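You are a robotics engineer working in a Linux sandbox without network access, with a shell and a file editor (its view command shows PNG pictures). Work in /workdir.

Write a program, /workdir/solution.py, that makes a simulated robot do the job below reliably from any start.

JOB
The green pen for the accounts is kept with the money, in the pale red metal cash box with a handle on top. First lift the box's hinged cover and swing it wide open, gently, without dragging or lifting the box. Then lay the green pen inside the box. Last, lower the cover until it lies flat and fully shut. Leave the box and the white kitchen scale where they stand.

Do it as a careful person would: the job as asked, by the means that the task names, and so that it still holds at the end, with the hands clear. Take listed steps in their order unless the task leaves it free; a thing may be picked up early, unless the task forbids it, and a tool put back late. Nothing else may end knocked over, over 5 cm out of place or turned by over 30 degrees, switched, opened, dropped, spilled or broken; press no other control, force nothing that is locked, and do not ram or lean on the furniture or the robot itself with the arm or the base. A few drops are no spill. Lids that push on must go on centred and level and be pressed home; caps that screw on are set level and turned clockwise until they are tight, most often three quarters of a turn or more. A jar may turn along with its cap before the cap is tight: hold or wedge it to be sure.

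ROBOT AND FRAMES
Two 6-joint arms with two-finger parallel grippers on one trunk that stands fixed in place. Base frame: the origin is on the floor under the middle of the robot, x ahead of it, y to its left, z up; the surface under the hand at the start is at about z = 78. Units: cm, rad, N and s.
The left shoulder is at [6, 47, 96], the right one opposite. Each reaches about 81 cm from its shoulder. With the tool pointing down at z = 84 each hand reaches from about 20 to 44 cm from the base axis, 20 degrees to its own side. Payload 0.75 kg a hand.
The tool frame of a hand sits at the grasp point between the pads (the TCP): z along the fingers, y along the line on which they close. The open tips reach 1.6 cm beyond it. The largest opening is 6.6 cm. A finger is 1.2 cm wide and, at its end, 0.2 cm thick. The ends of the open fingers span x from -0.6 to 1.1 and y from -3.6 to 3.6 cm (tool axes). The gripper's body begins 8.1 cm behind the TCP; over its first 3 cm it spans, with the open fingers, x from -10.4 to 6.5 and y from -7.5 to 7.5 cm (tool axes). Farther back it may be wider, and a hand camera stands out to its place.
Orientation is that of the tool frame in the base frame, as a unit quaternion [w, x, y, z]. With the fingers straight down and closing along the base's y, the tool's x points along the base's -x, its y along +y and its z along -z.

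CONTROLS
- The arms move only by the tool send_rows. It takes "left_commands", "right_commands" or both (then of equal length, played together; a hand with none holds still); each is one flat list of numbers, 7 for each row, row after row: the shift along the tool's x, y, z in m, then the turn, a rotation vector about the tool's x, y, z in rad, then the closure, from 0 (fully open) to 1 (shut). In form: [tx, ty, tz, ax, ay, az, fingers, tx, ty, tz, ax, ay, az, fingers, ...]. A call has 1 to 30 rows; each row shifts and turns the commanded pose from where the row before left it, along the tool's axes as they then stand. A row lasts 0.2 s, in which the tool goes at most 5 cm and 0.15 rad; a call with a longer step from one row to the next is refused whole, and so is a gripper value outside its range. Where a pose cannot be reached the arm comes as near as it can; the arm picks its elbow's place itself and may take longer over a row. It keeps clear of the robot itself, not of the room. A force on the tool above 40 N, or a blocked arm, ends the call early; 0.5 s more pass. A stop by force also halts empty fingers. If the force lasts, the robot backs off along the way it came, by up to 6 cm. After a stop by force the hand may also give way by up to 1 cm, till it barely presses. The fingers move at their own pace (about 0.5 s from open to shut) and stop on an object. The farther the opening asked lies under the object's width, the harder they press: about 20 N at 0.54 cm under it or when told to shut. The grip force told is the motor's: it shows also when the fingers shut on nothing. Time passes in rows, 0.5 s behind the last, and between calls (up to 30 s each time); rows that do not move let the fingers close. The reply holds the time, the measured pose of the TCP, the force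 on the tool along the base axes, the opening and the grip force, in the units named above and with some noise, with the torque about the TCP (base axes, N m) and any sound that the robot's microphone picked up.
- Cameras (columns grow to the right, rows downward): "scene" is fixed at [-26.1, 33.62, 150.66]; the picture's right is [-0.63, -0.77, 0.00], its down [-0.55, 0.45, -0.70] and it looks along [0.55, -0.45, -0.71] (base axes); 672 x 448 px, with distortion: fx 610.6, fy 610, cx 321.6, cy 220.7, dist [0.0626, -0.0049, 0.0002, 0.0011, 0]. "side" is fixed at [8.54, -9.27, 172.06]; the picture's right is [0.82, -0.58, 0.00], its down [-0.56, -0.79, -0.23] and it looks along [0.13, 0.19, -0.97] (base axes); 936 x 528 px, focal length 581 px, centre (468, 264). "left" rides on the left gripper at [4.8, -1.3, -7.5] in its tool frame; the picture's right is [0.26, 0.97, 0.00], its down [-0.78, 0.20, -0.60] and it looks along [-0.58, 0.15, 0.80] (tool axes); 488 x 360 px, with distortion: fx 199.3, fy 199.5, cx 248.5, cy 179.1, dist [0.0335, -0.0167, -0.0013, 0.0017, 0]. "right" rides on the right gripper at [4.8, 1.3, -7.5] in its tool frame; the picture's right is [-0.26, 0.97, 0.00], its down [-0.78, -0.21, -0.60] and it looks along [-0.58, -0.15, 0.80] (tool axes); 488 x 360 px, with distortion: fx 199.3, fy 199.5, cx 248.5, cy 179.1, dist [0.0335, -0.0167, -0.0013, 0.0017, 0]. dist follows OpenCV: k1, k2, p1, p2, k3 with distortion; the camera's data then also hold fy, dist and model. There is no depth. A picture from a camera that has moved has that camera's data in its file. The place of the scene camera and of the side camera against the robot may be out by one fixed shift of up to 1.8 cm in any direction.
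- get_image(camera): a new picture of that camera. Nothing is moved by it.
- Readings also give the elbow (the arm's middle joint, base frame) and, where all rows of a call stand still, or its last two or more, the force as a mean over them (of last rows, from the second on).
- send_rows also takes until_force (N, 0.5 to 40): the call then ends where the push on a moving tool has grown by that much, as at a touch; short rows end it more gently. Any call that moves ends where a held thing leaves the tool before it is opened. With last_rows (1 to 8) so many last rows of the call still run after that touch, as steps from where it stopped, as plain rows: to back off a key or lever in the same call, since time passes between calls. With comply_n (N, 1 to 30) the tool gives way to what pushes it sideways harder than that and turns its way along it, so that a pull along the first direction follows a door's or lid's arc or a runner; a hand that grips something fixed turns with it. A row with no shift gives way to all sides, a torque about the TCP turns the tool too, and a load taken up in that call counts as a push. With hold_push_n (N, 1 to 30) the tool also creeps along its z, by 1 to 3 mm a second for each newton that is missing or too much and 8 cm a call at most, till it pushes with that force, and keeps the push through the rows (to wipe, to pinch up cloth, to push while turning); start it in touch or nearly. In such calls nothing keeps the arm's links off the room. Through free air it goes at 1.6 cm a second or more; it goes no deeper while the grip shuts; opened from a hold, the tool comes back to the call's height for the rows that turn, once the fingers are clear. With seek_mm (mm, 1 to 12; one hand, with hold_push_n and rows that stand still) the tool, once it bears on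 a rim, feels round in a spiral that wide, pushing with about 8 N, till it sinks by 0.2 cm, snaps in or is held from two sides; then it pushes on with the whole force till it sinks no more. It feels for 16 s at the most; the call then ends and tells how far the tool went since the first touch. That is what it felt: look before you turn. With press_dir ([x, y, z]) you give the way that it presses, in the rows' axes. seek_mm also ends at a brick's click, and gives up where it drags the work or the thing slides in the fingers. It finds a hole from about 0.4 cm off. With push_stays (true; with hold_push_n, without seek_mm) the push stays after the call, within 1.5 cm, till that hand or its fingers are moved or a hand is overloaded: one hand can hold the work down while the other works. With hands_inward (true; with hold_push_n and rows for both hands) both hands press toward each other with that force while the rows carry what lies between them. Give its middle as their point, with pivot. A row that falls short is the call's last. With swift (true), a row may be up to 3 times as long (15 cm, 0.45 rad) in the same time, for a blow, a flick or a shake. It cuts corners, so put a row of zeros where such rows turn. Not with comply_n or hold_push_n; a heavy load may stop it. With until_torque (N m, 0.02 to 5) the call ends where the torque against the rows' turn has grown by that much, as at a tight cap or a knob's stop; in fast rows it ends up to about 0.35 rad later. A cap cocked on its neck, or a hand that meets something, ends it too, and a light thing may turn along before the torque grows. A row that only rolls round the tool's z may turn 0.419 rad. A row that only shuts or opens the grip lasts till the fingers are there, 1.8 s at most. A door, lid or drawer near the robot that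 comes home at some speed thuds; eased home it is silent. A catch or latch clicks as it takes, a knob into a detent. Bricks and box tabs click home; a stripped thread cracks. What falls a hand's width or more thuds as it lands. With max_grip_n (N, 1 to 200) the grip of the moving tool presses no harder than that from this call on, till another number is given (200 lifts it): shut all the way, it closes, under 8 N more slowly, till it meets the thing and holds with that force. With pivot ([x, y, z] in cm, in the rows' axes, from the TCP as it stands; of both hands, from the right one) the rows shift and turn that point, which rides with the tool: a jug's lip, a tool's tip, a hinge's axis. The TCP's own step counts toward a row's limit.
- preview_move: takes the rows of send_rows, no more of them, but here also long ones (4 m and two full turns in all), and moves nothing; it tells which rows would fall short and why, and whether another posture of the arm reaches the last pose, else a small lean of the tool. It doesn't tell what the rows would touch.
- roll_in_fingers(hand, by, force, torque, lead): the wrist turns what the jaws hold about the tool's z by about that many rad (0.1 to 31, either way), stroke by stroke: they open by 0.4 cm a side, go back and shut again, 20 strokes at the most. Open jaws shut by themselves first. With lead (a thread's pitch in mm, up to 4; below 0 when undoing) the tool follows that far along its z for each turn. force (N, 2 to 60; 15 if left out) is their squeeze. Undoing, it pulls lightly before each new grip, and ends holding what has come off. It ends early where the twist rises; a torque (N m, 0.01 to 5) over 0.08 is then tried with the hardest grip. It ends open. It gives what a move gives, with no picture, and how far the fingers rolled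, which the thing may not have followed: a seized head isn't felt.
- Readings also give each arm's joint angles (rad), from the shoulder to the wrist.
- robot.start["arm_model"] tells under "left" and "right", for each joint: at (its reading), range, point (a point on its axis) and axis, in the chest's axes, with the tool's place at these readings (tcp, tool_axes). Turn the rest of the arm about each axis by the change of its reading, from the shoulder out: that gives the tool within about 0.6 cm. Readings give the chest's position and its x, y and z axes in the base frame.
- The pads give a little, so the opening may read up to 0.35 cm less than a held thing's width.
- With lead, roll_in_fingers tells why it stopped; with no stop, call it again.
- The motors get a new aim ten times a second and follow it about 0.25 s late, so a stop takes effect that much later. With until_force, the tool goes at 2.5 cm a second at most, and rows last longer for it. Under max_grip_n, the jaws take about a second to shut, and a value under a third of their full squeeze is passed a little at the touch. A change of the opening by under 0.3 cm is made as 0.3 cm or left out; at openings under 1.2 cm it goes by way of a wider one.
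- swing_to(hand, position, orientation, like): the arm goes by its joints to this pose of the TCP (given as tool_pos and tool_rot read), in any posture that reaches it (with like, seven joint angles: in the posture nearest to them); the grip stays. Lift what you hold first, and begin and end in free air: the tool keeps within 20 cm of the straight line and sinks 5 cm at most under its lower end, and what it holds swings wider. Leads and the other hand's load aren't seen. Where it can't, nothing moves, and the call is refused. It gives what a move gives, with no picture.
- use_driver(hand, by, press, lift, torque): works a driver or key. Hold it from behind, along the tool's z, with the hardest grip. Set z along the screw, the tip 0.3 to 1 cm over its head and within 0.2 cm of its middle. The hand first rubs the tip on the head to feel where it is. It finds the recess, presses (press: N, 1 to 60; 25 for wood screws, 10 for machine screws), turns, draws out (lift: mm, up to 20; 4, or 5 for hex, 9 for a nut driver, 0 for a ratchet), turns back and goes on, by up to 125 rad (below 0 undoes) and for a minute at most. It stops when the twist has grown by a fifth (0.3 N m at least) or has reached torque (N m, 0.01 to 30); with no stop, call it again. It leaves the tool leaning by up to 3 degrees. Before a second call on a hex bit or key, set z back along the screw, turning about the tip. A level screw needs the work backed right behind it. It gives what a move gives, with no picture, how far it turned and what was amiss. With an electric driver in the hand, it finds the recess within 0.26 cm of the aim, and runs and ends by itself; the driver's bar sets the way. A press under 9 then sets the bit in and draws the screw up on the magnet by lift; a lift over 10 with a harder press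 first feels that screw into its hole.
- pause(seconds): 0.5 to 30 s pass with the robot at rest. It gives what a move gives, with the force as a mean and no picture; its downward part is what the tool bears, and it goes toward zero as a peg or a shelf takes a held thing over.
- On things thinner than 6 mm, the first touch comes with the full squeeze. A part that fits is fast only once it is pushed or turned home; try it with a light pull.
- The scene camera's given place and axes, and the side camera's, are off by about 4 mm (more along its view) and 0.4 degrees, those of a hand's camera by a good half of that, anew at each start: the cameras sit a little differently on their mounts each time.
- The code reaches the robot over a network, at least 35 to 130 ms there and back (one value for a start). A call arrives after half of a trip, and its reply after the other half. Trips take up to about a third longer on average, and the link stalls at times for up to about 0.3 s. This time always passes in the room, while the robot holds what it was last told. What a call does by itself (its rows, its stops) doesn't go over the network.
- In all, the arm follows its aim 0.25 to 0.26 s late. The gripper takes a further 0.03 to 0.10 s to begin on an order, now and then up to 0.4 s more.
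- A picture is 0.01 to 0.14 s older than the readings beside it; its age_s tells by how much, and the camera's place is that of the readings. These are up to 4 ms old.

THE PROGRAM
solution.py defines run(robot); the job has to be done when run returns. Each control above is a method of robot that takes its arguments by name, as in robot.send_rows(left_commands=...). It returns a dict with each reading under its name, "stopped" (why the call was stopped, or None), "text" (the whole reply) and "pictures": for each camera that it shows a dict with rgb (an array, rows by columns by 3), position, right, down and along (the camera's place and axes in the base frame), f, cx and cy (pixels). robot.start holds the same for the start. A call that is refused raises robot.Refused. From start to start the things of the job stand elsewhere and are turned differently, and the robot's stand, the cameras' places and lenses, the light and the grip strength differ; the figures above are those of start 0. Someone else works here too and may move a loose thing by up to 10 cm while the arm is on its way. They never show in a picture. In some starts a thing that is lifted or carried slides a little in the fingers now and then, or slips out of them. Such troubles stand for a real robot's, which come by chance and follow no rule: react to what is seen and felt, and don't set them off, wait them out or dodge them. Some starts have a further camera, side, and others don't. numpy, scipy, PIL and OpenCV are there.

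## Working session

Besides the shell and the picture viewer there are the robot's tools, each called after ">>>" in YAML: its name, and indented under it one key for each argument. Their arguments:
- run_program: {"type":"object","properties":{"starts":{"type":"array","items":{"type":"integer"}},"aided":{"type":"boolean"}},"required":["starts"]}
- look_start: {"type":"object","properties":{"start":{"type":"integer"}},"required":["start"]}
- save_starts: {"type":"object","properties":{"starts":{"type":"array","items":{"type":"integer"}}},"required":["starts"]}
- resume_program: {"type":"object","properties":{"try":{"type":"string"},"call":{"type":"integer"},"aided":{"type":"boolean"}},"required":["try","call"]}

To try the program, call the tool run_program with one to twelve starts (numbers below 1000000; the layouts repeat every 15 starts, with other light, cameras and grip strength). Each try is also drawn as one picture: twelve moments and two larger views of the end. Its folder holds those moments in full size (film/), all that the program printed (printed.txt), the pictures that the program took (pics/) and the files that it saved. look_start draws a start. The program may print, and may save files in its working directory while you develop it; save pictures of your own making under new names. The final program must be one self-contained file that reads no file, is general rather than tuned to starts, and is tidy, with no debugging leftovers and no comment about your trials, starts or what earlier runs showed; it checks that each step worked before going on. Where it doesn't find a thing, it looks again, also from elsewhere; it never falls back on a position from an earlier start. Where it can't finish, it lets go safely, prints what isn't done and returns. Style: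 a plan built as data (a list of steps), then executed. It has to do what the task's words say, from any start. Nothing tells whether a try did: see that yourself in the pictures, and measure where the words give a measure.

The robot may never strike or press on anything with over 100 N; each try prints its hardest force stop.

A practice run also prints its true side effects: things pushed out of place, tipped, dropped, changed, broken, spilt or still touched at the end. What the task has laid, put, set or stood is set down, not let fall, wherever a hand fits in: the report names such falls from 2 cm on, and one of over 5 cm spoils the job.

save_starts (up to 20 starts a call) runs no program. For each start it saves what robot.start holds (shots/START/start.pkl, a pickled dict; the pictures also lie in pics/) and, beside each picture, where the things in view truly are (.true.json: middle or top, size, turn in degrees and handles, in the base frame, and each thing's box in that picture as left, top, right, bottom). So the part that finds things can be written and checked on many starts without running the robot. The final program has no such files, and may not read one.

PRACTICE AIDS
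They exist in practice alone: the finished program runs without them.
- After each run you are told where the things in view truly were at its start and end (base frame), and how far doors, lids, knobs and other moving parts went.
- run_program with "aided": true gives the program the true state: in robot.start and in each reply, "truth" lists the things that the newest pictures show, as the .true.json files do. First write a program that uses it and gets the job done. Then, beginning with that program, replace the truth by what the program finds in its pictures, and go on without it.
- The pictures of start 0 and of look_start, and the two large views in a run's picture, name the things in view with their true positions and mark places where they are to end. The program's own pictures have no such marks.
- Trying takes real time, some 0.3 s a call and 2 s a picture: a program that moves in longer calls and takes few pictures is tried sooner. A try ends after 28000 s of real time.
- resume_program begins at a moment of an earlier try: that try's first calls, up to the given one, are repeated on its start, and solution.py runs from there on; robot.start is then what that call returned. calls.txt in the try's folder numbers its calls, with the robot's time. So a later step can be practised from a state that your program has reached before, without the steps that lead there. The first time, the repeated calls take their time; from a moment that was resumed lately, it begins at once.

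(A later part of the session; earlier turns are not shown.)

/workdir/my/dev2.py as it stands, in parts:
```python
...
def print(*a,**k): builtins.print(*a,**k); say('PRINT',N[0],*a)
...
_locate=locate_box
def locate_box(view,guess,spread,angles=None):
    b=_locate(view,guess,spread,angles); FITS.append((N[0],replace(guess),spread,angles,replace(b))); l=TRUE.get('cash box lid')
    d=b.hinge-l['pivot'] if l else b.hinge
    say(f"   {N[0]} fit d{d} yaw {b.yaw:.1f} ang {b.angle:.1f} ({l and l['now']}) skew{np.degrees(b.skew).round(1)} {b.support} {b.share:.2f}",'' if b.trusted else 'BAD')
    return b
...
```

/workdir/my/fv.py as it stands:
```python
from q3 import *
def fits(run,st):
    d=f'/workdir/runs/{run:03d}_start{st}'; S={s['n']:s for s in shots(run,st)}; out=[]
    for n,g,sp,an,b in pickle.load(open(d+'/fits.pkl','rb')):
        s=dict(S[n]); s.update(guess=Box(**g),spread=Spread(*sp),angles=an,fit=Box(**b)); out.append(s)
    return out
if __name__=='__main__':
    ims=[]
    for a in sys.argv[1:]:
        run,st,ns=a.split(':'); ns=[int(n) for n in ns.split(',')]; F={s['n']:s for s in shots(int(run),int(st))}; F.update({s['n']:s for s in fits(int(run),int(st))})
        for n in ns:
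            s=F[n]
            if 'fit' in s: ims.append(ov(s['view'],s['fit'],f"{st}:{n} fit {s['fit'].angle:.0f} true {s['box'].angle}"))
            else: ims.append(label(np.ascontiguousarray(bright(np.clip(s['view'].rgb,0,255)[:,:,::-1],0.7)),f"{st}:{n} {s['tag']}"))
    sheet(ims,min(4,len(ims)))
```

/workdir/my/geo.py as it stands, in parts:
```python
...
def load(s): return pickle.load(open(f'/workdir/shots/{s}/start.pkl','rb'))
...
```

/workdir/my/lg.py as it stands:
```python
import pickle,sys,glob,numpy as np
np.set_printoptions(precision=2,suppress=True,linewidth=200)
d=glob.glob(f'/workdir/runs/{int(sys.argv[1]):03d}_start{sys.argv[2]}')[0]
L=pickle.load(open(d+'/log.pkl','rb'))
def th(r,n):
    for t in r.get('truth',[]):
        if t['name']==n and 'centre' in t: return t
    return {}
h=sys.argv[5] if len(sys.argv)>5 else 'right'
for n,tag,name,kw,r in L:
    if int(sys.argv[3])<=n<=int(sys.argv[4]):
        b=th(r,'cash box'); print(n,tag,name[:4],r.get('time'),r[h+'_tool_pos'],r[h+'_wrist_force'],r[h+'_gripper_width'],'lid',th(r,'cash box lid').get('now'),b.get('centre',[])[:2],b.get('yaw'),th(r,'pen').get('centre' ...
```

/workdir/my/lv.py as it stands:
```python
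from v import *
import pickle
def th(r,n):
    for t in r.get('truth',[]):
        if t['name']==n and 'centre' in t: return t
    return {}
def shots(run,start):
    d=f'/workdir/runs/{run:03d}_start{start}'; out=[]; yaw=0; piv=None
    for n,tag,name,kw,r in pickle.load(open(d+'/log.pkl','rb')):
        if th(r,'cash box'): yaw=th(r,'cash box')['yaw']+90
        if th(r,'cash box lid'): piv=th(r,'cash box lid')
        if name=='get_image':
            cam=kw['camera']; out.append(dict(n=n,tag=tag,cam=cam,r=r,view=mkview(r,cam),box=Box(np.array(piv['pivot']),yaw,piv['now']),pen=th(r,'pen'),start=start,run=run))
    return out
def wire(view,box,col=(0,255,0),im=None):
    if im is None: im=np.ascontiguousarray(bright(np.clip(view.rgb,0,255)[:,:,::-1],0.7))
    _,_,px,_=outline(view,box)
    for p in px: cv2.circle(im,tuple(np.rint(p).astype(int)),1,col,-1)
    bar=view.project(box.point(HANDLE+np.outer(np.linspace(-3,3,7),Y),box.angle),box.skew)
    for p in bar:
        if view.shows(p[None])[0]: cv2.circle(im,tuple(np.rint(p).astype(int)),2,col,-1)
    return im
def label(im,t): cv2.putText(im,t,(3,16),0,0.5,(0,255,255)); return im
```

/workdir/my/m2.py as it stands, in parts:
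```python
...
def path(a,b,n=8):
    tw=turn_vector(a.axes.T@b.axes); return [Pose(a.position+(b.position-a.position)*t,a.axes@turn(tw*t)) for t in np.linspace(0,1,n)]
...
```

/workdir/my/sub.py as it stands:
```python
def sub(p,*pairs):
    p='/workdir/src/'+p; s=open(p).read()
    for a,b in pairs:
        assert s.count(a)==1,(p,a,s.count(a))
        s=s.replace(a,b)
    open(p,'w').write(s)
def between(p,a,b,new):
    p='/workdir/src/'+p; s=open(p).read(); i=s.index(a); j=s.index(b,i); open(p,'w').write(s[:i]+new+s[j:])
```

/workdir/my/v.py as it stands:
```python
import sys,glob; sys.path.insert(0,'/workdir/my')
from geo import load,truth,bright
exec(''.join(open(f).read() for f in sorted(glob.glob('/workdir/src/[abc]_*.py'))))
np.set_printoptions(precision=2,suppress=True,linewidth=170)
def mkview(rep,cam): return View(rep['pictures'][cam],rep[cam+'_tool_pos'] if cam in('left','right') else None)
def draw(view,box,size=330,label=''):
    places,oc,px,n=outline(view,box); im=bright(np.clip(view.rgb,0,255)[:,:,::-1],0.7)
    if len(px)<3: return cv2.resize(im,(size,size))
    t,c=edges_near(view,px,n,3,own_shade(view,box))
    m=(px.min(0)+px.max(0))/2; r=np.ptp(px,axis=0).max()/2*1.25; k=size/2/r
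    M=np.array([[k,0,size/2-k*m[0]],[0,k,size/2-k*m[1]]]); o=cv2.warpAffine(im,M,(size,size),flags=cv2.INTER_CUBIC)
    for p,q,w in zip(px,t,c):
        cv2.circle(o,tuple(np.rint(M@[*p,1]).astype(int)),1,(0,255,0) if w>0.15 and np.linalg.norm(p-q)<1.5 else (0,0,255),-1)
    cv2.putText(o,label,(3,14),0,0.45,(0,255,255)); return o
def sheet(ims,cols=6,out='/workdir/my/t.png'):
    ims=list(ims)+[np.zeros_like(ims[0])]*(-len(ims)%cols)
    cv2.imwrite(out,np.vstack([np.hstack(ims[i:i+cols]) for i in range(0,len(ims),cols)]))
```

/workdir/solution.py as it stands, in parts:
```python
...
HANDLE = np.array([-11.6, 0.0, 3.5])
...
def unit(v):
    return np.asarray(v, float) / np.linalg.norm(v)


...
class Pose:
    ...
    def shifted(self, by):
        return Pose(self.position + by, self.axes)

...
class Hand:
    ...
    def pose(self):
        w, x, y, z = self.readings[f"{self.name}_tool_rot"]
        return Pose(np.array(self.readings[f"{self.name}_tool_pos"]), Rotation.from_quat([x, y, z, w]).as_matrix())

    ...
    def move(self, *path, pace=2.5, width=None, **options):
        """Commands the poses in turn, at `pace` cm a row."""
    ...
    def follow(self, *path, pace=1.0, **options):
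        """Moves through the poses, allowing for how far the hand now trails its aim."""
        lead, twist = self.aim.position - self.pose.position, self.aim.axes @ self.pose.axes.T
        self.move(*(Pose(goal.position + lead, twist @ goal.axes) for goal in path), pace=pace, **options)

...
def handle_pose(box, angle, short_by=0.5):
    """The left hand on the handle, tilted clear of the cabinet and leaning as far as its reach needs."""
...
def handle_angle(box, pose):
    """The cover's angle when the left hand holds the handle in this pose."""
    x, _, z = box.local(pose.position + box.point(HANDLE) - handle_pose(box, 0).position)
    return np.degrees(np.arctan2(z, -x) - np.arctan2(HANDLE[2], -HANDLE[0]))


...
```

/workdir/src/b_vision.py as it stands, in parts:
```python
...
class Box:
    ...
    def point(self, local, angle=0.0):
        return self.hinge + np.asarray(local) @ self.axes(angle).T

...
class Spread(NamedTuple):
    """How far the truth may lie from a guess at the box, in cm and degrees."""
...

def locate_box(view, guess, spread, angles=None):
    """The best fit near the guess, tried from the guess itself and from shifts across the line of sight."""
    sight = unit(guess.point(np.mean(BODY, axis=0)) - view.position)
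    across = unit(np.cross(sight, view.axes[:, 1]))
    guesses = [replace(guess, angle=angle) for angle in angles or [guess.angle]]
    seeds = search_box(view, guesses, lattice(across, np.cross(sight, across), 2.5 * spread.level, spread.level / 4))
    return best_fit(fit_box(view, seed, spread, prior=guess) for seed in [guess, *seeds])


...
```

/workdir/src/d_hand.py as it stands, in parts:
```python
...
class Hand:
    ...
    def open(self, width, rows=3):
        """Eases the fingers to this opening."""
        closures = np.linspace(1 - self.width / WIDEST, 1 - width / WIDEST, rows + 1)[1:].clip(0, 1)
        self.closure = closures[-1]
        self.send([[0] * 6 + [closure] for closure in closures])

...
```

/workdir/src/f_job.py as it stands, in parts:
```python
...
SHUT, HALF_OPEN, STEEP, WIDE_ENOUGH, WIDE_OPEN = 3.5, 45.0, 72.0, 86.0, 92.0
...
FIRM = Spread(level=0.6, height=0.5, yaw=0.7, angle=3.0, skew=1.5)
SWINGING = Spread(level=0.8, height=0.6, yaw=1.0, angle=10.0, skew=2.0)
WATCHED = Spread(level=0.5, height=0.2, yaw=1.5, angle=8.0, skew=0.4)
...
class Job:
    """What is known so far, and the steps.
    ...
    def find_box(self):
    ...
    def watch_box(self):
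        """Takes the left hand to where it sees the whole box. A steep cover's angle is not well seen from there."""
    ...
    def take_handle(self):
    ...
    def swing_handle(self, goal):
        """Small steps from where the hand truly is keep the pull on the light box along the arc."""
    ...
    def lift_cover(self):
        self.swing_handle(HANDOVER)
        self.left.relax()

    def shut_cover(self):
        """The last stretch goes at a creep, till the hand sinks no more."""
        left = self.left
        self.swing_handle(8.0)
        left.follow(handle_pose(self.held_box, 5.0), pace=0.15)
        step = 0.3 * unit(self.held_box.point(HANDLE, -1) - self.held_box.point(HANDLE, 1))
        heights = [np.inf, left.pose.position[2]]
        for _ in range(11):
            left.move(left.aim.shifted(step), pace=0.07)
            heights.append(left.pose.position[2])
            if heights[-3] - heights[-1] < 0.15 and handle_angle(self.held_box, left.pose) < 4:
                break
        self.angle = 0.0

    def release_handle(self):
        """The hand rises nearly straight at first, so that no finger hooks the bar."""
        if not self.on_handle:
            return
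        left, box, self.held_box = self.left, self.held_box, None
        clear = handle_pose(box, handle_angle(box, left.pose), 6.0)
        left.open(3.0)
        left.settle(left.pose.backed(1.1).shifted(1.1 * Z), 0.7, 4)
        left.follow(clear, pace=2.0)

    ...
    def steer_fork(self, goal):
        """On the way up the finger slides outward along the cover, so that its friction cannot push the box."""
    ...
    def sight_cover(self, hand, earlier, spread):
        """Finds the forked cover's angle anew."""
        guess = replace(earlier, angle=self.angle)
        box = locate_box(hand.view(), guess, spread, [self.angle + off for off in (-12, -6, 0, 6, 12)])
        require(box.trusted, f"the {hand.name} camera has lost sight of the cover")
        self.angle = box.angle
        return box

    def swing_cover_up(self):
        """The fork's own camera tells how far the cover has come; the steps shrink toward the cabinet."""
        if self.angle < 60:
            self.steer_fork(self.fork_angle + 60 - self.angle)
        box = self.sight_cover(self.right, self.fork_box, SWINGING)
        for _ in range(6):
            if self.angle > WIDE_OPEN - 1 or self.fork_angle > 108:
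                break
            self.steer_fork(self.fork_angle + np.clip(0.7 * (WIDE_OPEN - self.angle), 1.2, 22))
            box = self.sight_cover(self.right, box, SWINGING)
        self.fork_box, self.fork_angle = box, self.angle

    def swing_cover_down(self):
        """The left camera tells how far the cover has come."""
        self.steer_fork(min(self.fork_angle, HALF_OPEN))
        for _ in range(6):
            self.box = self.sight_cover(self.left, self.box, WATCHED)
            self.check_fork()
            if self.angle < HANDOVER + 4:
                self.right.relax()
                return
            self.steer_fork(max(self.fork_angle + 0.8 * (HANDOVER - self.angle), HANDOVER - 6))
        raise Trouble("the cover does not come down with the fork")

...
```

```bash
cd /workdir/my; python3 lg.py 18 63 11 28 left; echo; python3 lg.py 18 63 155 173 left; echo; python3 lg.py 18 83 11 30 left
```

```text
11 take_handle get_ 19.3 [43.24, 1.26, 91.74] [-9.7, 13.3, 1.0] 6.6 lid -0.0 [50.0, -0.1] -90.0 
12 take_handle send 21.1 [45.09, 0.95, 89.24] [-12.9, 16.0, 0.6] 3.01 lid -0.0 [50.0, -0.1] -90.0 
13 take_handle send 22.1 [46.0, 0.92, 87.52] [-12.4, 15.6, 2.8] 2.71 lid -0.0 [50.0, -0.1] -90.0 
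14 take_handle send 24.7 [46.17, 0.76, 87.56] [-6.2, 7.4, 2.4] 0.55 lid 1.7 [50.0, -0.1] -90.0 
15 lift_cover send 25.5 [46.2, 0.78, 87.95] [-12.7, 15.9, -2.1] 0.55 lid 3.5 [50.0, -0.1] -90.0 
16 lift_cover send 26.3 [46.49, 0.75, 88.61] [-16.0, 18.0, -1.5] 0.55 lid 7.0 [50.0, -0.1] -90.0 
17 lift_cover send 27.1 [46.62, 0.7, 88.77] [-13.0, 13.4, -2.3] 0.55 lid 7.9 [50.1, -0.1] -90.0 
18 lift_cover send 27.9 [46.96, 0.67, 89.34] [-13.7, 12.3, -3.4] 0.55 lid 11.0 [50.2, -0.1] -90.0 
19 lift_cover send 28.6 [47.25, 0.65, 89.84] [-11.5, 9.1, -4.7] 0.55 lid 13.7 [50.2, -0.1] -90.0 
20 lift_cover send 29.4 [47.63, 0.75, 90.48] [-9.7, 8.0, -6.3] 0.55 lid 17.3 [50.2, 0.0] -90.0 
21 lift_cover send 30.2 [48.12, 0.8, 91.21] [-8.0, 8.2, -7.6] 0.55 lid 21.5 [50.2, 0.0] -90.0 
22 lift_cover send 31.0 [48.76, 0.96, 92.18] [-10.7, 12.2, -8.4] 0.57 lid 27.3 [50.1, 0.2] -90.0 
23 lift_cover send 31.8 [49.42, 1.06, 93.2] [-15.0, 19.5, -7.2] 0.58 lid 34.3 [49.7, 0.3] -90.0 
24 lift_cover send 32.6 [49.52, 1.03, 93.29] [-15.8, 22.8, -3.5] 0.57 lid 34.9 [49.7, 0.3] -90.0 
25 lift_cover send 33.4 [49.28, 0.64, 93.01] [-6.6, 11.1, 2.8] 0.57 lid 32.8 [49.8, -0.1] -90.0 
26 lift_cover send 34.2 [49.17, 0.51, 92.81] [3.3, -2.5, 7.9] 0.57 lid 31.6 [49.8, -0.2] -89.0 
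27 lift_cover send 35.0 [49.03, 0.59, 92.95] [-15.7, 20.3, -6.8] 0.57 lid 32.3 [49.6, -0.1] -90.0 
28 fork_cover swin 38.3 [49.08, 0.59, 93.0] [-11.8, 15.7, -4.6] 0.55 lid 32.7 [49.6, -0.1] -90.0 

155 take_handle send 177.9 [49.25, 0.67, 92.64] [-9.5, 12.4, 0.1] 0.55 lid 30.4 [50.1, 0.0] -89.0 
156 draw_fork_out send 179.3 [49.26, 0.66, 92.63] [-9.7, 11.9, 0.1] 0.55 lid 30.4 [50.1, 0.0] -89.0 
157 draw_fork_out send 180.7 [49.26, 0.66, 92.63] [-9.5, 11.0, 0.8] 0.55 lid 30.4 [50.1, 0.0] -89.0 
158 draw_fork_out send 182.1 [49.26, 0.66, 92.63] [-9.0, 10.2, 2.0] 0.55 lid 30.4 [50.1, 0.0] -89.0 
159 shut_cover send 182.9 [48.64, 0.54, 91.7] [6.0, -9.6, 4.9] 0.55 lid 24.6 [50.3, -0.1] -89.0 
160 shut_cover send 183.7 [47.62, 0.52, 89.85] [11.2, -19.8, 0.5] 0.54 lid 14.2 [50.4, -0.1] -88.0 
161 shut_cover send 184.5 [47.12, 1.08, 88.6] [16.9, -22.5, 0.2] 0.53 lid 7.8 [50.6, 0.3] -90.0 
162 shut_cover send 186.2 [46.91, 1.21, 88.34] [15.2, -18.1, -0.6] 0.53 lid 6.3 [50.5, 0.4] -90.0 
163 shut_cover send 187.8 [46.86, 1.2, 88.27] [14.9, -16.2, -0.5] 0.53 lid 5.9 [50.4, 0.4] -90.0 
164 shut_cover send 189.4 [46.85, 1.2, 88.22] [15.0, -16.5, 1.5] 0.53 lid 5.7 [50.4, 0.4] -90.0 
165 shut_cover send 191.0 [46.8, 1.22, 88.08] [16.5, -16.3, -0.7] 0.53 lid 5.0 [50.4, 0.4] -90.0 
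166 shut_cover send 192.6 [46.75, 1.24, 87.99] [12.0, -9.8, -0.3] 0.53 lid 4.5 [50.4, 0.4] -90.0 
167 shut_cover send 194.2 [46.68, 1.23, 87.85] [13.6, -13.8, -0.3] 0.53 lid 3.8 [50.4, 0.4] -90.0 
168 shut_cover send 195.8 [46.67, 1.22, 87.75] [13.3, -12.8, 0.8] 0.53 lid 3.4 [50.4, 0.4] -90.0 
169 shut_cover send 197.4 [46.65, 1.21, 87.75] [8.4, -8.0, -0.1] 0.53 lid 3.4 [50.4, 0.3] -90.0 
170 release_handle send 199.4 [46.67, 1.24, 87.74] [4.0, -6.8, 0.5] 3.04 lid -0.0 [50.4, 0.4] -90.0 
171 release_handle send 200.6 [45.81, 1.04, 88.84] [13.3, -17.5, -4.6] 3.04 lid -0.0 [50.4, 0.4] -90.0 
172 release_handle send 201.6 [45.79, 1.26, 89.75] [13.6, -17.0, -4.2] 3.04 lid -0.0 [50.4, 0.4] -90.0 
173 release_handle send 202.5 [43.64, 0.87, 92.64] [13.4, -18.5, -3.4] 3.04 lid -0.0 [50.4, 0.4] -90.0 

11 take_handle send 20.4 [38.09, -5.3, 91.37] [-9.6, 16.8, 1.9] 6.6 lid -0.0 [45.0, -6.3] -90.0 
12 take_handle get_ 20.4 [38.09, -5.3, 91.37] [-9.6, 16.8, 1.9] 6.6 lid -0.0 [45.0, -6.3] -90.0 
13 take_handle send 22.1 [39.7, -5.29, 89.26] [-9.9, 17.7, 0.9] 2.84 lid -0.0 [45.0, -6.3] -90.0 
14 take_handle send 23.1 [40.73, -5.01, 87.59] [-9.7, 17.0, 2.7] 2.84 lid -0.0 [45.0, -6.3] -90.0 
15 take_handle send 25.7 [40.88, -5.1, 87.62] [-9.4, 16.4, 0.0] 0.79 lid 0.0 [45.0, -6.3] -90.0 
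16 lift_cover send 26.4 [40.9, -5.14, 87.71] [-12.0, 18.5, -1.6] 0.79 lid 0.4 [45.0, -6.3] -90.0 
17 lift_cover send 27.2 [40.96, -5.16, 87.9] [-8.2, 9.0, -2.9] 0.79 lid 1.3 [45.1, -6.3] -90.0 
18 lift_cover send 28.0 [41.07, -5.21, 88.18] [-7.3, 11.5, -6.7] 0.79 lid 2.7 [45.1, -6.3] -90.0 
19 lift_cover send 28.8 [41.26, -5.23, 88.38] [-6.1, 5.5, -7.5] 0.79 lid 3.7 [45.2, -6.4] -90.0 
20 lift_cover send 29.6 [41.39, -5.21, 88.65] [-2.0, -2.0, -10.1] 0.79 lid 5.1 [45.3, -6.3] -90.0 
21 lift_cover send 30.4 [41.76, -5.04, 89.35] [-3.2, -0.7, -11.0] 0.79 lid 8.5 [45.4, -6.2] -90.0 
22 lift_cover send 31.1 [42.09, -5.07, 90.14] [-2.5, 1.1, -9.8] 0.79 lid 12.7 [45.4, -6.2] -90.0 
23 lift_cover send 31.9 [42.51, -5.03, 90.91] [-2.7, 1.1, -10.5] 0.79 lid 16.7 [45.4, -6.2] -90.0 
24 lift_cover send 32.7 [43.17, -5.05, 91.89] [-4.0, 4.3, -10.4] 0.79 lid 22.4 [45.4, -6.2] -90.0 
25 lift_cover send 33.5 [44.15, -4.89, 93.47] [-7.1, 14.3, -7.9] 0.8 lid 32.3 [45.0, -5.9] -90.0 
26 lift_cover send 34.3 [44.18, -4.9, 93.52] [-3.7, 9.0, -1.2] 0.79 lid 32.7 [44.9, -5.9] -90.0 
27 lift_cover send 35.1 [44.04, -5.14, 93.43] [5.6, -5.9, 4.3] 0.79 lid 32.1 [44.9, -6.1] -89.0 
28 lift_cover send 35.9 [43.84, -5.15, 93.23] [2.7, -3.7, 6.6] 0.79 lid 30.7 [44.9, -6.2] -89.0 
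29 lift_cover send 36.7 [43.32, -5.33, 92.55] [-14.2, 22.2, -0.8] 0.79 lid 26.3 [45.0, -6.3] -89.0 
30 lift_cover send 37.5 [43.41, -5.37, 92.55] [-12.6, 15.0, 1.9] 0.79 lid 26.2 [45.1, -6.3] -89.0 
```

```bash
cd /workdir/my; python3 fv.py 18:63:48,51,58,64 ; cat q3.py | head -60
```

```text
from lv import *
import time
def ov(view,box,txt):
    im=np.ascontiguousarray(bright(np.clip(view.rgb,0,255)[:,:,::-1],0.7))
    places,oc,px,n=outline(view,box)
    if len(px)>3:
        t,c=edges_near(view,px,n,3,own_shade(view,box))
        for p,q,w in zip(px,t,c): cv2.circle(im,tuple(np.rint(p).astype(int)),1,(0,255,0) if w>0.15 and np.linalg.norm(p-q)<1.5 else (0,0,255),-1)
    bar=view.project(box.point(HANDLE+np.outer(np.linspace(-3,3,5),Y),box.angle),box.skew)
    for p in bar:
        if view.shows(p[None])[0]: cv2.circle(im,tuple(np.rint(p).astype(int)),2,(255,255,0),-1)
    return label(im,txt)
if __name__=='__main__':
  ims=[]
  for run,st in((9,9),(10,0),(10,13),(10,1)):
    for s in shots(run,st):
        if s['cam']==sys.argv[1] and any(s['tag'].startswith(k) for k in sys.argv[2].split(',')):
            g=s['box']; t=time.time(); b=locate_box(s['view'],g,(1.5,1.5,0.7,4,4))
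            print(st,s['tag'],g.angle,'d',b.hinge-g.hinge,'yaw %.1f ang %.1f'%(b.yaw-g.yaw,b.angle-g.angle),'skew',np.degrees(b.skew),b.support,round(b.share,2),'%.1fs'%(time.time()-t))
            ims.append(ov(s['view'],b,f"{st} {s['tag']} {g.angle}"))
  sheet(ims,4)
```

View /workdir/my/t.png

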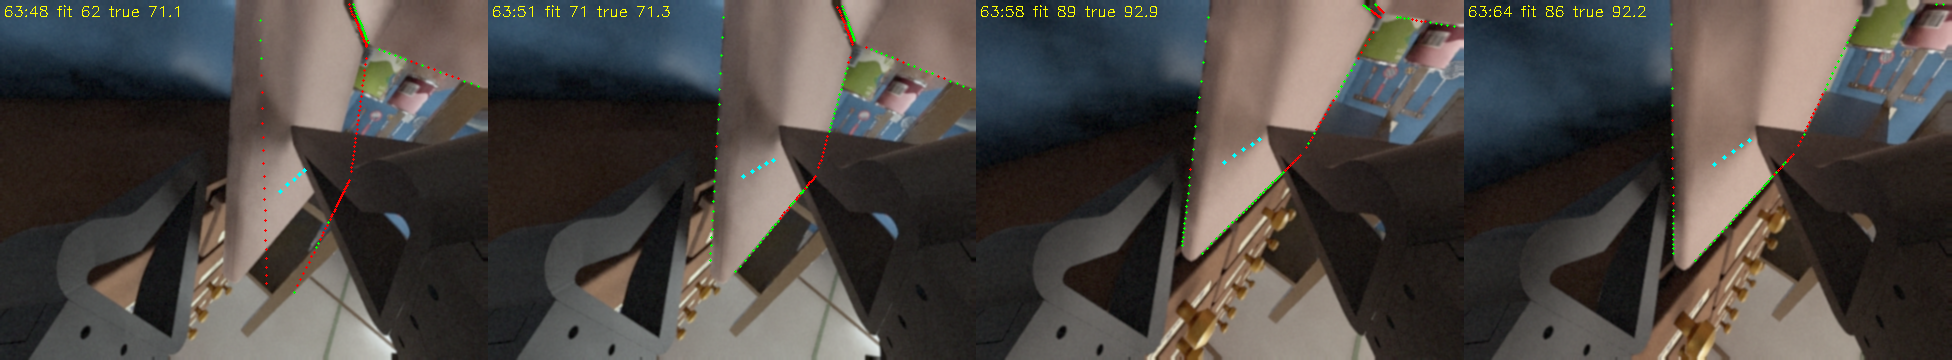

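```bash
cd /workdir/my; cat lv.py | head -60; ls ../runs; cat q10.py | head -50
```

```text
from v import *
import pickle
def th(r,n):
    for t in r.get('truth',[]):
        if t['name']==n and 'centre' in t: return t
    return {}
def shots(run,start):
    d=f'/workdir/runs/{run:03d}_start{start}'; out=[]; yaw=0; piv=None
    for n,tag,name,kw,r in pickle.load(open(d+'/log.pkl','rb')):
        if th(r,'cash box'): yaw=th(r,'cash box')['yaw']+90
        if th(r,'cash box lid'): piv=th(r,'cash box lid')
        if name=='get_image':
            cam=kw['camera']; out.append(dict(n=n,tag=tag,cam=cam,r=r,view=mkview(r,cam),box=Box(np.array(piv['pivot']),yaw,piv['now']),pen=th(r,'pen'),start=start,run=run))
    return out
def wire(view,box,col=(0,255,0),im=None):
    if im is None: im=np.ascontiguousarray(bright(np.clip(view.rgb,0,255)[:,:,::-1],0.7))
    _,_,px,_=outline(view,box)
    for p in px: cv2.circle(im,tuple(np.rint(p).astype(int)),1,col,-1)
    bar=view.project(box.point(HANDLE+np.outer(np.linspace(-3,3,7),Y),box.angle),box.skew)
    for p in bar:
        if view.shows(p[None])[0]: cv2.circle(im,tuple(np.rint(p).astype(int)),2,col,-1)
    return im
def label(im,t): cv2.putText(im,t,(3,16),0,0.5,(0,255,255)); return im
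002_start14
003_start14
006_start9
007_start9
008_start9
009_start9
010_start0
010_start1
010_start12
010_start13
011_start1
011_start12
012_start60
012_start65
012_start68
012_start73
013_start68
014_start68
015_start68
016_start68
017_start68
018_start62
018_start63
018_start66
018_start71
018_start83
018_start88
from lv import *
import time
for st in range(60):
    r=load(st); P=np.array(truth(st)['cash box lid']['pivot']); o=f'{st}'
    for cam in('scene','side'):
        if cam in r['pictures']:
            t=time.time(); b=search_table(mkview(r,cam),[0]); d=b.hinge-P
            bad=np.linalg.norm(d[:2])>2.5 or abs(b.yaw)>1.5 or not b.trusted
            if bad: print(st,cam,d,'yaw %.1f ang %.1f'%(b.yaw,b.angle),b.support,round(b.share,2),b.trusted,'%.1fs'%(time.time()-t))
```

```bash
cd /workdir/my; head -30 v.py; cat > r1.py <<'E'
from fv import *
import os,glob
for d in sorted(glob.glob('/workdir/runs/01[28]_start*')):
    run,st=int(d.split('/')[-1][:3]),int(d.split('start')[1])
    if not os.path.exists(d+'/fits.pkl'): print('no fits',d); continue
    F=fits(run,st); base=None
    for s in F:
        if s['tag']=='fork_cover' and s['box'].angle<50: base=s['fit']
        if s['tag']=='swing_cover_up':
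            o=f"{run}:{st}:{s['n']} true {s['box'].angle:5.1f} was {s['fit'].angle-s['box'].angle:5.1f} |"
            g=replace(base,angle=s['guess'].angle)
            for sp in (Spread(0.8,0.6,1.0,10,2.0),Spread(0.5,0.4,0.7,10,1.0),Spread(0.4,0.4,0.5,10,0.5)):
                b=locate_box(s['view'],g,sp,[g.angle+k for k in range(-15,16,3)])
                o+=f" {b.angle-s['box'].angle:5.1f} {b.support:3d} {b.share:.2f} sk{np.degrees(b.skew-base.skew)[1]:5.1f} |"
            print(o,flush=True)
E
time python3 r1.py
```

```text
import sys,glob; sys.path.insert(0,'/workdir/my')
from geo import load,truth,bright
exec(''.join(open(f).read() for f in sorted(glob.glob('/workdir/src/[abc]_*.py'))))
np.set_printoptions(precision=2,suppress=True,linewidth=170)
def mkview(rep,cam): return View(rep['pictures'][cam],rep[cam+'_tool_pos'] if cam in('left','right') else None)
def draw(view,box,size=330,label=''):
    places,oc,px,n=outline(view,box); im=bright(np.clip(view.rgb,0,255)[:,:,::-1],0.7)
    if len(px)<3: return cv2.resize(im,(size,size))
    t,c=edges_near(view,px,n,3,own_shade(view,box))
    m=(px.min(0)+px.max(0))/2; r=np.ptp(px,axis=0).max()/2*1.25; k=size/2/r
    M=np.array([[k,0,size/2-k*m[0]],[0,k,size/2-k*m[1]]]); o=cv2.warpAffine(im,M,(size,size),flags=cv2.INTER_CUBIC)
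    for p,q,w in zip(px,t,c):
        cv2.circle(o,tuple(np.rint(M@[*p,1]).astype(int)),1,(0,255,0) if w>0.15 and np.linalg.norm(p-q)<1.5 else (0,0,255),-1)
    cv2.putText(o,label,(3,14),0,0.45,(0,255,255)); return o
def sheet(ims,cols=6,out='/workdir/my/t.png'):
    ims=list(ims)+[np.zeros_like(ims[0])]*(-len(ims)%cols)
    cv2.imwrite(out,np.vstack([np.hstack(ims[i:i+cols]) for i in range(0,len(ims),cols)]))
12:60:45 true  75.6 was   1.3 |   1.2  97 0.72 sk  2.0 |   0.8  97 0.73 sk  1.8 |  -0.7  88 0.68 sk  0.3 |
12:60:48 true  87.9 was   0.9 |   0.8  93 0.74 sk  1.7 |   0.6  93 0.74 sk  1.4 |  -1.0  86 0.69 sk  0.1 |
12:60:50 true  91.2 was   0.8 |   0.7  96 0.75 sk  1.5 |   0.1  98 0.77 sk  0.9 |  -0.6  89 0.71 sk  0.3 |
12:65:48 true  74.3 was  -0.0 |  -0.1  85 0.71 sk -0.7 |   0.4  83 0.69 sk -0.6 |   0.9  87 0.71 sk -0.4 |
12:65:51 true  88.3 was   0.3 |   0.7  80 0.77 sk  0.5 |   0.6  81 0.76 sk  0.4 |   0.3  80 0.75 sk  0.2 |
12:65:53 true  90.3 was   0.4 |  -1.6  82 0.77 sk -2.2 |  -0.6  82 0.82 sk -1.3 |   0.5  73 0.77 sk -0.2 |
12:65:55 true  91.6 was   0.9 |   1.0  85 0.85 sk  0.3 |   0.8  86 0.86 sk  0.0 |   0.8  86 0.86 sk  0.1 |
12:68:46 true  71.1 was   0.7 |   0.7  91 0.73 sk  2.2 |   0.4  93 0.76 sk  1.9 |  -0.8  90 0.72 sk  1.2 |
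12:68:49 true  87.6 was  -0.5 |  -0.9  74 0.69 sk -1.0 |  -1.5  73 0.66 sk -0.0 |  -1.6  68 0.61 sk -0.0 |
12:68:51 true  91.4 was   0.3 |   0.1  80 0.81 sk  1.5 |  -0.7  76 0.78 sk  0.6 |  -1.3  74 0.75 sk  0.2 |
12:73:48 true  69.2 was   0.2 |   0.2  96 0.74 sk  1.3 |   0.1  95 0.74 sk  1.2 |  -0.7  97 0.78 sk  0.6 |
12:73:51 true  87.6 was  -1.1 |  -1.2  82 0.70 sk -0.1 |  -1.0  79 0.68 sk -0.1 |  -0.9  83 0.71 sk -0.0 |
12:73:53 true  91.9 was  -0.1 |  -0.1  82 0.78 sk  0.9 |  -0.4  82 0.78 sk  0.6 |  -0.7  82 0.79 sk  0.2 |
18:62:47 true  67.4 was   0.5 |   0.5  90 0.68 sk  2.0 |   0.3  91 0.69 sk  1.8 |  -0.5  86 0.65 sk  1.3 |
18:62:50 true  85.6 was  -2.0 |  -2.5  87 0.72 sk -0.8 |  -1.6  87 0.72 sk -0.0 |  -1.3  86 0.71 sk  0.0 |
18:62:52 true  93.6 was  -0.4 |   0.0  80 0.80 sk  1.3 |  -0.2  78 0.78 sk  0.9 |  -0.7  78 0.78 sk  0.5 |
18:63:48 true  71.1 was  -8.6 |  -8.6  38 0.36 sk  0.0 |  -8.8  35 0.32 sk  0.3 |  -8.9  28 0.25 sk  0.1 |
18:63:51 true  71.3 was  -0.4 |  -0.4  87 0.76 sk -1.0 |  -0.0  84 0.71 sk -0.5 |   0.4  82 0.72 sk -0.2 |
18:63:54 true  87.1 was   0.7 |   1.4  76 0.67 sk -0.1 |   0.1  73 0.68 sk -0.2 |  -0.0  74 0.70 sk -0.1 |
18:63:56 true  92.2 was  -2.2 |  -0.9  79 0.74 sk -1.5 |   0.8  73 0.69 sk  0.5 |   0.2  76 0.74 sk  0.1 |
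18:63:58 true  92.9 was  -3.8 |  -1.7  78 0.77 sk -2.9 |   0.2  71 0.76 sk -0.1 |   0.2  71 0.75 sk  0.0 |
18:63:60 true  93.9 was  -3.8 |  -2.4  77 0.70 sk -2.7 |  -0.8  74 0.71 sk -1.1 |   0.5  71 0.69 sk -0.1 |
18:63:62 true  93.5 was  -6.4 |  -4.0  74 0.80 sk -4.7 |   0.3  65 0.80 sk -0.1 |   0.4  65 0.80 sk  0.0 |
18:63:64 true  92.2 was  -6.1 |   0.7  60 0.82 sk  0.3 |   0.7  60 0.82 sk  0.2 |   0.5  58 0.79 sk  0.1 |
18:66:48 true  73.6 was  -0.3 |  -0.3  74 0.75 sk  2.2 |  -0.6  72 0.74 sk  1.9 |  -2.1  65 0.67 sk  0.4 |
18:66:51 true  83.4 was   1.1 |   0.5  72 0.65 sk  2.7 |  -2.4  73 0.65 sk -0.5 |  -1.8  71 0.68 sk  0.3 |
18:66:53 true  88.5 was   2.0 |  -2.9  77 0.72 sk -0.8 |  -0.6  71 0.68 sk  1.4 |  -1.9  75 0.68 sk -0.1 |
18:66:55 true  90.3 was   2.7 |   0.8  47 0.52 sk  1.0 |  -0.1  45 0.49 sk  0.2 |  -0.6  49 0.52 sk  0.0 |
18:71:47 true  65.9 was   0.8 |  -0.4  87 0.75 sk  0.8 |  -3.9  54 0.50 sk  1.2 |  -5.6  51 0.46 sk  0.7 |
18:71:50 true  88.7 was  -2.2 |  -3.1  80 0.75 sk -2.1 |  -1.0  77 0.73 sk -0.0 |  -1.0  76 0.72 sk -0.0 |
18:71:52 true  92.1 was  -0.1 |  -1.1  76 0.78 sk -0.4 |  -1.0  75 0.77 sk -0.2 |  -1.0  75 0.77 sk  0.0 |
18:83:54 true  72.2 was   0.5 |   0.4 102 0.73 sk  1.0 |   0.1 100 0.73 sk  0.9 |  -0.4  94 0.69 sk  0.7 |
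18:83:57 true  87.3 was   0.8 |   0.3  84 0.74 sk  0.6 |   0.1  85 0.73 sk  0.5 |  -0.2  83 0.71 sk  0.3 |
18:83:59 true  90.9 was  -0.1 |  -0.2  75 0.67 sk  0.2 |  -0.3  76 0.68 sk  0.1 |  -0.5  75 0.68 sk  0.0 |
18:83:61 true  91.1 was   0.5 |   0.5  86 0.80 sk  0.8 |   0.3  85 0.81 sk  0.6 |  -0.1  88 0.84 sk  0.3 |
18:88:48 true  70.4 was   0.7 |   0.7 103 0.74 sk  0.7 |   0.6  96 0.70 sk  0.6 |   0.2  98 0.71 sk  0.5 |
18:88:51 true  88.4 was   1.1 |   0.5  88 0.69 sk  0.7 |   0.4  88 0.70 sk  0.6 |  -0.1  88 0.70 sk  0.2 |
18:88:53 true  90.6 was   0.5 |   0.5  97 0.80 sk  0.5 |   0.3  96 0.81 sk  0.4 |   0.1  96 0.81 sk  0.2 |
real	1m6.753s
user	1m5.275s
sys	0m4.386s
```

```bash
cd /workdir/my; python3 - <<'E'
from sub import *
sub('b_vision.py',("for seed in [guess, *seeds])","for seed in [*guesses, *seeds])"),
 ("tried from the guess itself and from shifts across the line of sight","tried from each of the angles and from shifts across the line of sight"))
E
sed -i 's/for sp in (.*):$/for sp in (Spread(0.6,0.5,0.7,10,1.3),Spread(0.5,0.4,0.7,10,1.0)):/; s/range(-15,16,3)/range(-12,13,4)/' r1.py; time python3 r1.py
```

```text
12:60:45 true  75.6 was   1.3 |   1.0  97 0.72 sk  1.9 |   0.9  97 0.73 sk  1.8 |
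12:60:48 true  87.9 was   0.9 |   0.7  94 0.76 sk  1.3 |   0.6  93 0.74 sk  1.4 |
12:60:50 true  91.2 was   0.8 |   0.6  97 0.76 sk  1.4 |   0.2  96 0.76 sk  1.1 |
12:65:48 true  74.3 was  -0.0 |   0.1  84 0.69 sk -0.7 |   0.4  83 0.69 sk -0.6 |
12:65:51 true  88.3 was   0.3 |   0.6  81 0.76 sk  0.5 |   0.6  81 0.76 sk  0.4 |
12:65:53 true  90.3 was   0.4 |   0.4  80 0.80 sk -0.3 |  -0.6  83 0.79 sk -1.3 |
12:65:55 true  91.6 was   0.9 |   1.0  85 0.85 sk  0.3 |   0.8  85 0.85 sk  0.0 |
12:68:46 true  71.1 was   0.7 |   0.6  92 0.75 sk  2.0 |   0.4  93 0.76 sk  1.9 |
12:68:49 true  87.6 was  -0.5 |  -0.9  74 0.69 sk -0.2 |  -1.6  71 0.64 sk -0.1 |
12:68:51 true  91.4 was   0.3 |  -0.6  78 0.79 sk  0.8 |  -0.7  76 0.78 sk  0.7 |
12:73:48 true  69.2 was   0.2 |   0.1  97 0.74 sk  1.2 |   0.1  95 0.74 sk  1.2 |
12:73:51 true  87.6 was  -1.1 |  -1.1  81 0.69 sk -0.1 |  -1.0  80 0.68 sk -0.1 |
12:73:53 true  91.9 was  -0.1 |  -0.3  84 0.79 sk  0.6 |  -0.4  82 0.78 sk  0.6 |
18:62:47 true  67.4 was   0.5 |   0.4  91 0.68 sk  1.9 |   0.3  91 0.69 sk  1.8 |
18:62:50 true  85.6 was  -2.0 |  -2.1  86 0.72 sk -0.6 |  -1.6  87 0.72 sk -0.0 |
18:62:52 true  93.6 was  -0.4 |  -0.1  78 0.78 sk  1.1 |  -0.2  78 0.78 sk  0.9 |
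18:63:48 true  71.1 was  -8.6 |   0.8  86 0.77 sk  0.3 |  -0.0  89 0.75 sk -0.5 |
18:63:51 true  71.3 was  -0.4 |   0.0  84 0.72 sk -0.6 |   0.0  85 0.71 sk -0.5 |
18:63:54 true  87.1 was   0.7 |   0.7  78 0.70 sk -0.2 |   0.1  75 0.69 sk -0.2 |
18:63:56 true  92.2 was  -2.2 |   1.0  73 0.70 sk  0.8 |   0.8  73 0.69 sk  0.5 |
18:63:58 true  92.9 was  -3.8 |   0.2  72 0.75 sk -0.1 |   0.2  71 0.76 sk -0.0 |
18:63:60 true  93.9 was  -3.8 |  -1.6  76 0.75 sk -2.0 |  -0.9  74 0.72 sk -1.2 |
18:63:62 true  93.5 was  -6.4 |  -0.5  73 0.74 sk -1.3 |   0.3  65 0.80 sk -0.1 |
18:63:64 true  92.2 was  -6.1 |   0.6  61 0.82 sk  0.3 |   0.8  65 0.80 sk  0.2 |
18:66:48 true  73.6 was  -0.3 |  -0.5  74 0.75 sk  2.0 |  -0.6  73 0.75 sk  1.9 |
18:66:51 true  83.4 was   1.1 |  -2.9  73 0.65 sk -1.0 |  -2.0  73 0.65 sk -0.1 |
18:66:53 true  88.5 was   2.0 |  -2.4  79 0.73 sk -0.4 |  -2.2  75 0.68 sk -0.4 |
18:66:55 true  90.3 was   2.7 |  -2.1  68 0.67 sk -0.8 |  -2.1  65 0.65 sk -0.2 |
18:71:47 true  65.9 was   0.8 |   0.4 100 0.80 sk  1.5 |   0.2  98 0.80 sk  1.5 |
18:71:50 true  88.7 was  -2.2 |  -2.5  79 0.75 sk -1.5 |  -1.0  77 0.73 sk -0.0 |
18:71:52 true  92.1 was  -0.1 |  -1.1  76 0.78 sk -0.3 |  -1.1  76 0.78 sk -0.3 |
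18:83:54 true  72.2 was   0.5 |   0.3 102 0.73 sk  0.9 |   0.1 100 0.73 sk  0.8 |
18:83:57 true  87.3 was   0.8 |   0.1  84 0.74 sk  0.4 |   0.1  85 0.73 sk  0.5 |
18:83:59 true  90.9 was  -0.1 |  -0.5  76 0.70 sk -0.1 |  -0.3  76 0.68 sk  0.2 |
18:83:61 true  91.1 was   0.5 |   0.4  85 0.82 sk  0.7 |   0.3  85 0.80 sk  0.6 |
18:88:48 true  70.4 was   0.7 |   0.6 100 0.72 sk  0.6 |   0.6  96 0.70 sk  0.6 |
18:88:51 true  88.4 was   1.1 |   0.8  88 0.69 sk  0.8 |   0.3  88 0.70 sk  0.6 |
18:88:53 true  90.6 was   0.5 |   0.4  97 0.81 sk  0.5 |   0.3  96 0.81 sk  0.4 |
real	1m16.146s
user	1m14.753s
sys	0m4.230s
```

```bash
cd /workdir/my; cat > r2.py <<'E'
import pickle,glob,numpy as np,sys
def th(r,n):
    for t in r.get('truth',[]):
        if t['name']==n and 'centre' in t: return t
    return {}
for d in sorted(sum((glob.glob(f'/workdir/runs/{int(r):03d}_start*') for r in sys.argv[2:]),[])):
    L=pickle.load(open(d+'/log.pkl','rb')); print(d[-11:]); z0=None
    o=[[],[],[],[],[]]
    for n,tag,name,kw,r in L:
        if tag==sys.argv[1]:
            l=th(r,'cash box lid')
            if z0 is None: z0=np.array(l.get('pivot',[0,0,0]))
            p=np.array(l.get('pivot',z0))-z0
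            o[0].append(l.get('now',np.nan)); o[1].append(r['left_tool_pos'][2]-80); o[2].append(r['left_wrist_force'][2]); o[3].append(p[0]); o[4].append(p[1])
    for k,nm in enumerate(('lid','z','Fz','bx','by')): print(f'  {nm:4s}',' '.join(f'{v:6.2f}' if k==1 else f'{v:6.1f}' for v in o[k]))
E
python3 r2.py shut_cover 12 18
```

```text
012_start60
  lid    26.9   23.3   19.4   15.4   10.7    9.3    5.8    4.2    2.9    1.6    0.2   -0.0   -0.0
  z     13.27  12.73  12.07  11.38  10.51  10.25   9.57   9.27   9.00   8.73   8.44   8.39   8.39
  Fz      6.0    5.7    6.7    6.5    5.7    5.9    5.5    6.6    6.5    5.8    5.9   12.2   16.0
  bx      0.0    0.0    0.0    0.0    0.0    0.0    0.0    0.0    0.0    0.0    0.0    0.0    0.0
  by      0.0    0.0    0.0    0.0    0.1    0.1    0.1    0.1    0.1    0.1    0.1    0.1    0.1
012_start65
  lid    24.3   19.6   15.7   13.0   11.3    8.8    7.4    5.6    4.4    2.9    0.9   -0.0   -0.0   -0.0   -0.0   -0.0   -0.0
  z     12.08  11.25  10.55  10.07   9.73   9.27   8.98   8.65   8.38   8.08   7.67   7.42   7.37   7.18   6.92   6.92   6.91
  Fz      4.9    5.9    5.9    5.3    3.0    6.4    4.9    7.1    6.3    6.8    7.0    7.6    9.1    9.8    6.6   11.0   15.1
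  bx      0.0    0.0    0.0    0.0    0.0    0.0    0.0    0.0    0.0    0.0    0.0    0.0    0.0    0.0    0.0    0.0    0.0
  by      0.0    0.0    0.0    0.0    0.0    0.0    0.0    0.0    0.0    0.0    0.0    0.0    0.0    0.0    0.0    0.0    0.0
012_start68
  lid  
  z    
  Fz   
  bx   
  by   
012_start73
  lid    24.3   21.7   17.8   14.4   10.1    6.9    5.0    3.8    1.9    0.7   -0.0   -0.0   -0.0   -0.0
  z     12.02  11.57  10.95  10.36   9.57   8.95   8.60   8.35   7.96   7.71   7.56   7.46   7.35   7.31
  Fz      4.5    3.9    4.5    4.7    5.8    3.9    2.2    6.3    5.8    6.0    7.2    7.0    8.6   11.5
  bx      0.0    0.0    0.0    0.0    0.0    0.0    0.0    0.0    0.0    0.0    0.0    0.0    0.0    0.0
  by      0.0    0.0    0.0    0.0    0.0    0.0   -0.1   -0.1   -0.1   -0.1   -0.1   -0.1   -0.1   -0.1
018_start62
  lid    25.2   20.0   17.0   14.2   10.5    7.6    5.4    4.1    2.9    1.1    0.5   -0.0   -0.0   -0.0
  z     12.55  11.64  11.14  10.61   9.97   9.38   8.96   8.73   8.46   8.10   7.98   7.64   7.62   7.56
  Fz      6.1    5.4    4.0    4.1    5.6    3.9    4.9    5.1    6.0    5.2    5.4    6.3    9.2    9.7
  bx      0.0    0.1    0.1    0.0    0.0    0.0    0.0    0.0    0.0    0.0    0.0    0.0    0.0    0.0
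  by      0.0   -0.1   -0.1    0.0    0.0    0.0    0.0    0.0    0.0    0.0    0.0    0.0    0.0    0.0
018_start63
  lid    24.6   14.2    7.8    6.3    5.9    5.7    5.0    4.5    3.8    3.4    3.4
  z     11.70   9.85   8.60   8.34   8.27   8.22   8.08   7.99   7.85   7.75   7.75
  Fz      4.9    0.5    0.2   -0.6   -0.5    1.5   -0.7   -0.3   -0.3    0.8   -0.1
  bx      0.0    0.1    0.3    0.2    0.1    0.1    0.1    0.1    0.1    0.1    0.1
  by      0.0    0.1    0.4    0.4    0.4    0.4    0.4    0.4    0.4    0.4    0.4
018_start66
  lid    24.1   19.8   16.0   12.0    8.0    6.1    2.8    1.5    0.1   -0.0   -0.0
  z     12.40  11.73  11.08  10.38   9.67   9.29   8.69   8.44   8.15   8.11   8.11
  Fz      5.5    5.4    5.2    5.7    6.7    5.9    5.8    5.5    5.8   13.0   15.6
  bx      0.0    0.0    0.0    0.0    0.0    0.0    0.0    0.0   -0.1   -0.1   -0.1
  by      0.0    0.0    0.0    0.0    0.0    0.0    0.0    0.0    0.0    0.0    0.0
018_start71
  lid    21.2   16.2   12.9   10.1    9.2    9.3    6.9    6.4    5.9    5.1    4.6    3.9    3.1    2.2    1.6    0.7   -0.0   -0.0
  z     11.90  11.02  10.41   9.90   9.74   9.74   9.27   9.16   9.06   8.92   8.82   8.69   8.52   8.33   8.23   8.06   7.91   7.86
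  Fz      1.6   -0.3    0.5    0.2    0.1    0.1    0.4   -0.2    0.9    1.1    1.1    2.0    3.3    1.1    3.4    3.4    4.1    6.5
  bx      0.0    0.0   -0.2   -0.2   -0.3   -0.5   -0.5   -0.5   -0.5   -0.5   -0.5   -0.5   -0.5   -0.6   -0.6   -0.6   -0.6   -0.6
  by      0.0    0.0    0.3    0.3    0.3    0.2    0.2    0.2    0.2    0.2    0.2    0.2    0.2    0.2    0.2    0.2    0.2    0.2
018_start83
  lid    26.2   21.0   15.5    9.8    6.8    5.7    4.4    3.6    2.0    1.1    0.3    0.0   -0.0
  z     12.55  11.66  10.67   9.61   9.04   8.83   8.59   8.42   8.10   7.93   7.74   7.69   7.69
  Fz      6.5    5.2    3.9    0.1    1.5    2.0    0.6    2.2    1.0    2.4    2.1    3.3    5.9
  bx      0.0    0.0    0.0    0.0   -0.1   -0.1   -0.1   -0.1   -0.1   -0.2   -0.2   -0.2   -0.2
  by      0.0    0.0    0.0    0.0    0.0    0.0    0.0    0.0    0.0    0.0    0.0    0.0    0.0
018_start88
  lid    24.0   19.9   16.1   12.9   10.0    6.2    3.4    1.8    0.4   -0.0   -0.0   -0.0
  z     12.57  11.86  11.24  10.66  10.17   9.45   8.94   8.63   8.35   8.22   8.16   8.09
  Fz      5.8    4.8    3.4    4.2    5.2    6.1    7.0    6.0    6.6    9.6    9.5   12.5
  bx      0.0    0.0    0.0   -0.1   -0.1   -0.2   -0.2   -0.2   -0.2   -0.2   -0.2   -0.2
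  by      0.0    0.0    0.0    0.1    0.1    0.1    0.1    0.0    0.0    0.0    0.0    0.0
```

```bash
cd /workdir/my; python3 - <<'E'
from sub import *
sub('f_job.py',("SWINGING = Spread(level=0.8, height=0.6, yaw=1.0, angle=10.0, skew=2.0)","SWINGING = Spread(level=0.5, height=0.4, yaw=0.7, angle=10.0, skew=1.0)"),
 ("[self.angle + off for off in (-12, -6, 0, 6, 12)]","self.angle + np.arange(-12, 13, 4)"))
sub('b_vision.py',("def locate_box(view, guess, spread, angles=None):","def locate_box(view, guess, spread, angles=()):"),
 ("for angle in angles or [guess.angle]]","for angle in {guess.angle, *angles}]"))
between('f_job.py',"        box = self.sight_cover(self.right, self.fork_box, SWINGING)\n","    def swing_cover_down",'''        box = self.sight_cover(self.right, self.fork_box, SWINGING)
        for _ in range(6):
            before = self.angle
            if before > WIDE_OPEN - 1 or self.fork_angle > 108:
                break
            self.steer_fork(self.fork_angle + np.clip(0.7 * (WIDE_OPEN - before), 1.2, 22))
            box = self.sight_cover(self.right, self.fork_box, SWINGING)
            if WIDE_OPEN - 3 < self.angle < before + 0.4:
                break
        self.fork_box, self.fork_angle = box, self.angle

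''')
between('f_job.py',"    def shut_cover","    def release_handle",'''    def shut_cover(self):
        """The last stretch goes at a creep, till the hand sinks no more and the box pushes back."""
        left = self.left
        self.swing_handle(8.0)
        left.follow(handle_pose(self.held_box, 5.0), pace=0.15)
        step = 0.3 * unit(self.held_box.point(HANDLE, -1) - self.held_box.point(HANDLE, 1))
        forces = [left.upward_force]
        for _ in range(20):
            height = left.pose.position[2]
            left.move(left.aim.shifted(step), pace=0.07)
            forces.append(left.upward_force)
            if height - left.pose.position[2] < 0.08 and forces[-1] > np.median(forces) + 4.5:
                break
        self.angle = 0.0

''')
E
sed -i 's/def locate_box(view,guess,spread,angles=None)/def locate_box(view,guess,spread,angles=())/' dev2.py
cat > exp1.py <<'E'

def swingA(self,goal,size,orient,fixed):
    left=self.left; a=self.angle=handle_angle(self.held_box,left.pose); way=np.sign(goal-a)
    for _ in range(40):
        self.angle=handle_angle(self.held_box,left.pose)
        if way*(goal-self.angle)<1.5: return
        a=(a if fixed else self.angle); a=a+np.clip(goal-a,-size,size)
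        p=handle_pose(self.held_box,a)
        left.follow(p if orient else Pose(p.position,left.pose.axes))
def _run(robot):
    job=Job(robot); job.find_box()
    for k,(size,orient,fixed) in enumerate([(4,1,0),(2.5,0,0),(2,1,1),(2,0,1)]):
        Job.swing_handle=lambda s,g: swingA(s,g,size,orient,fixed)
        TAG[0]='x'; job.watch_box(); job.take_handle()
        TAG[0]=f'lift{k}'; job.lift_cover()
        TAG[0]=f'shut{k}'; job.shut_cover()
        TAG[0]='x'; job.release_handle()
E
cd /workdir; cat src/*.py my/dev2.py my/exp1.py > solution.py
```

```text
(no output)
```

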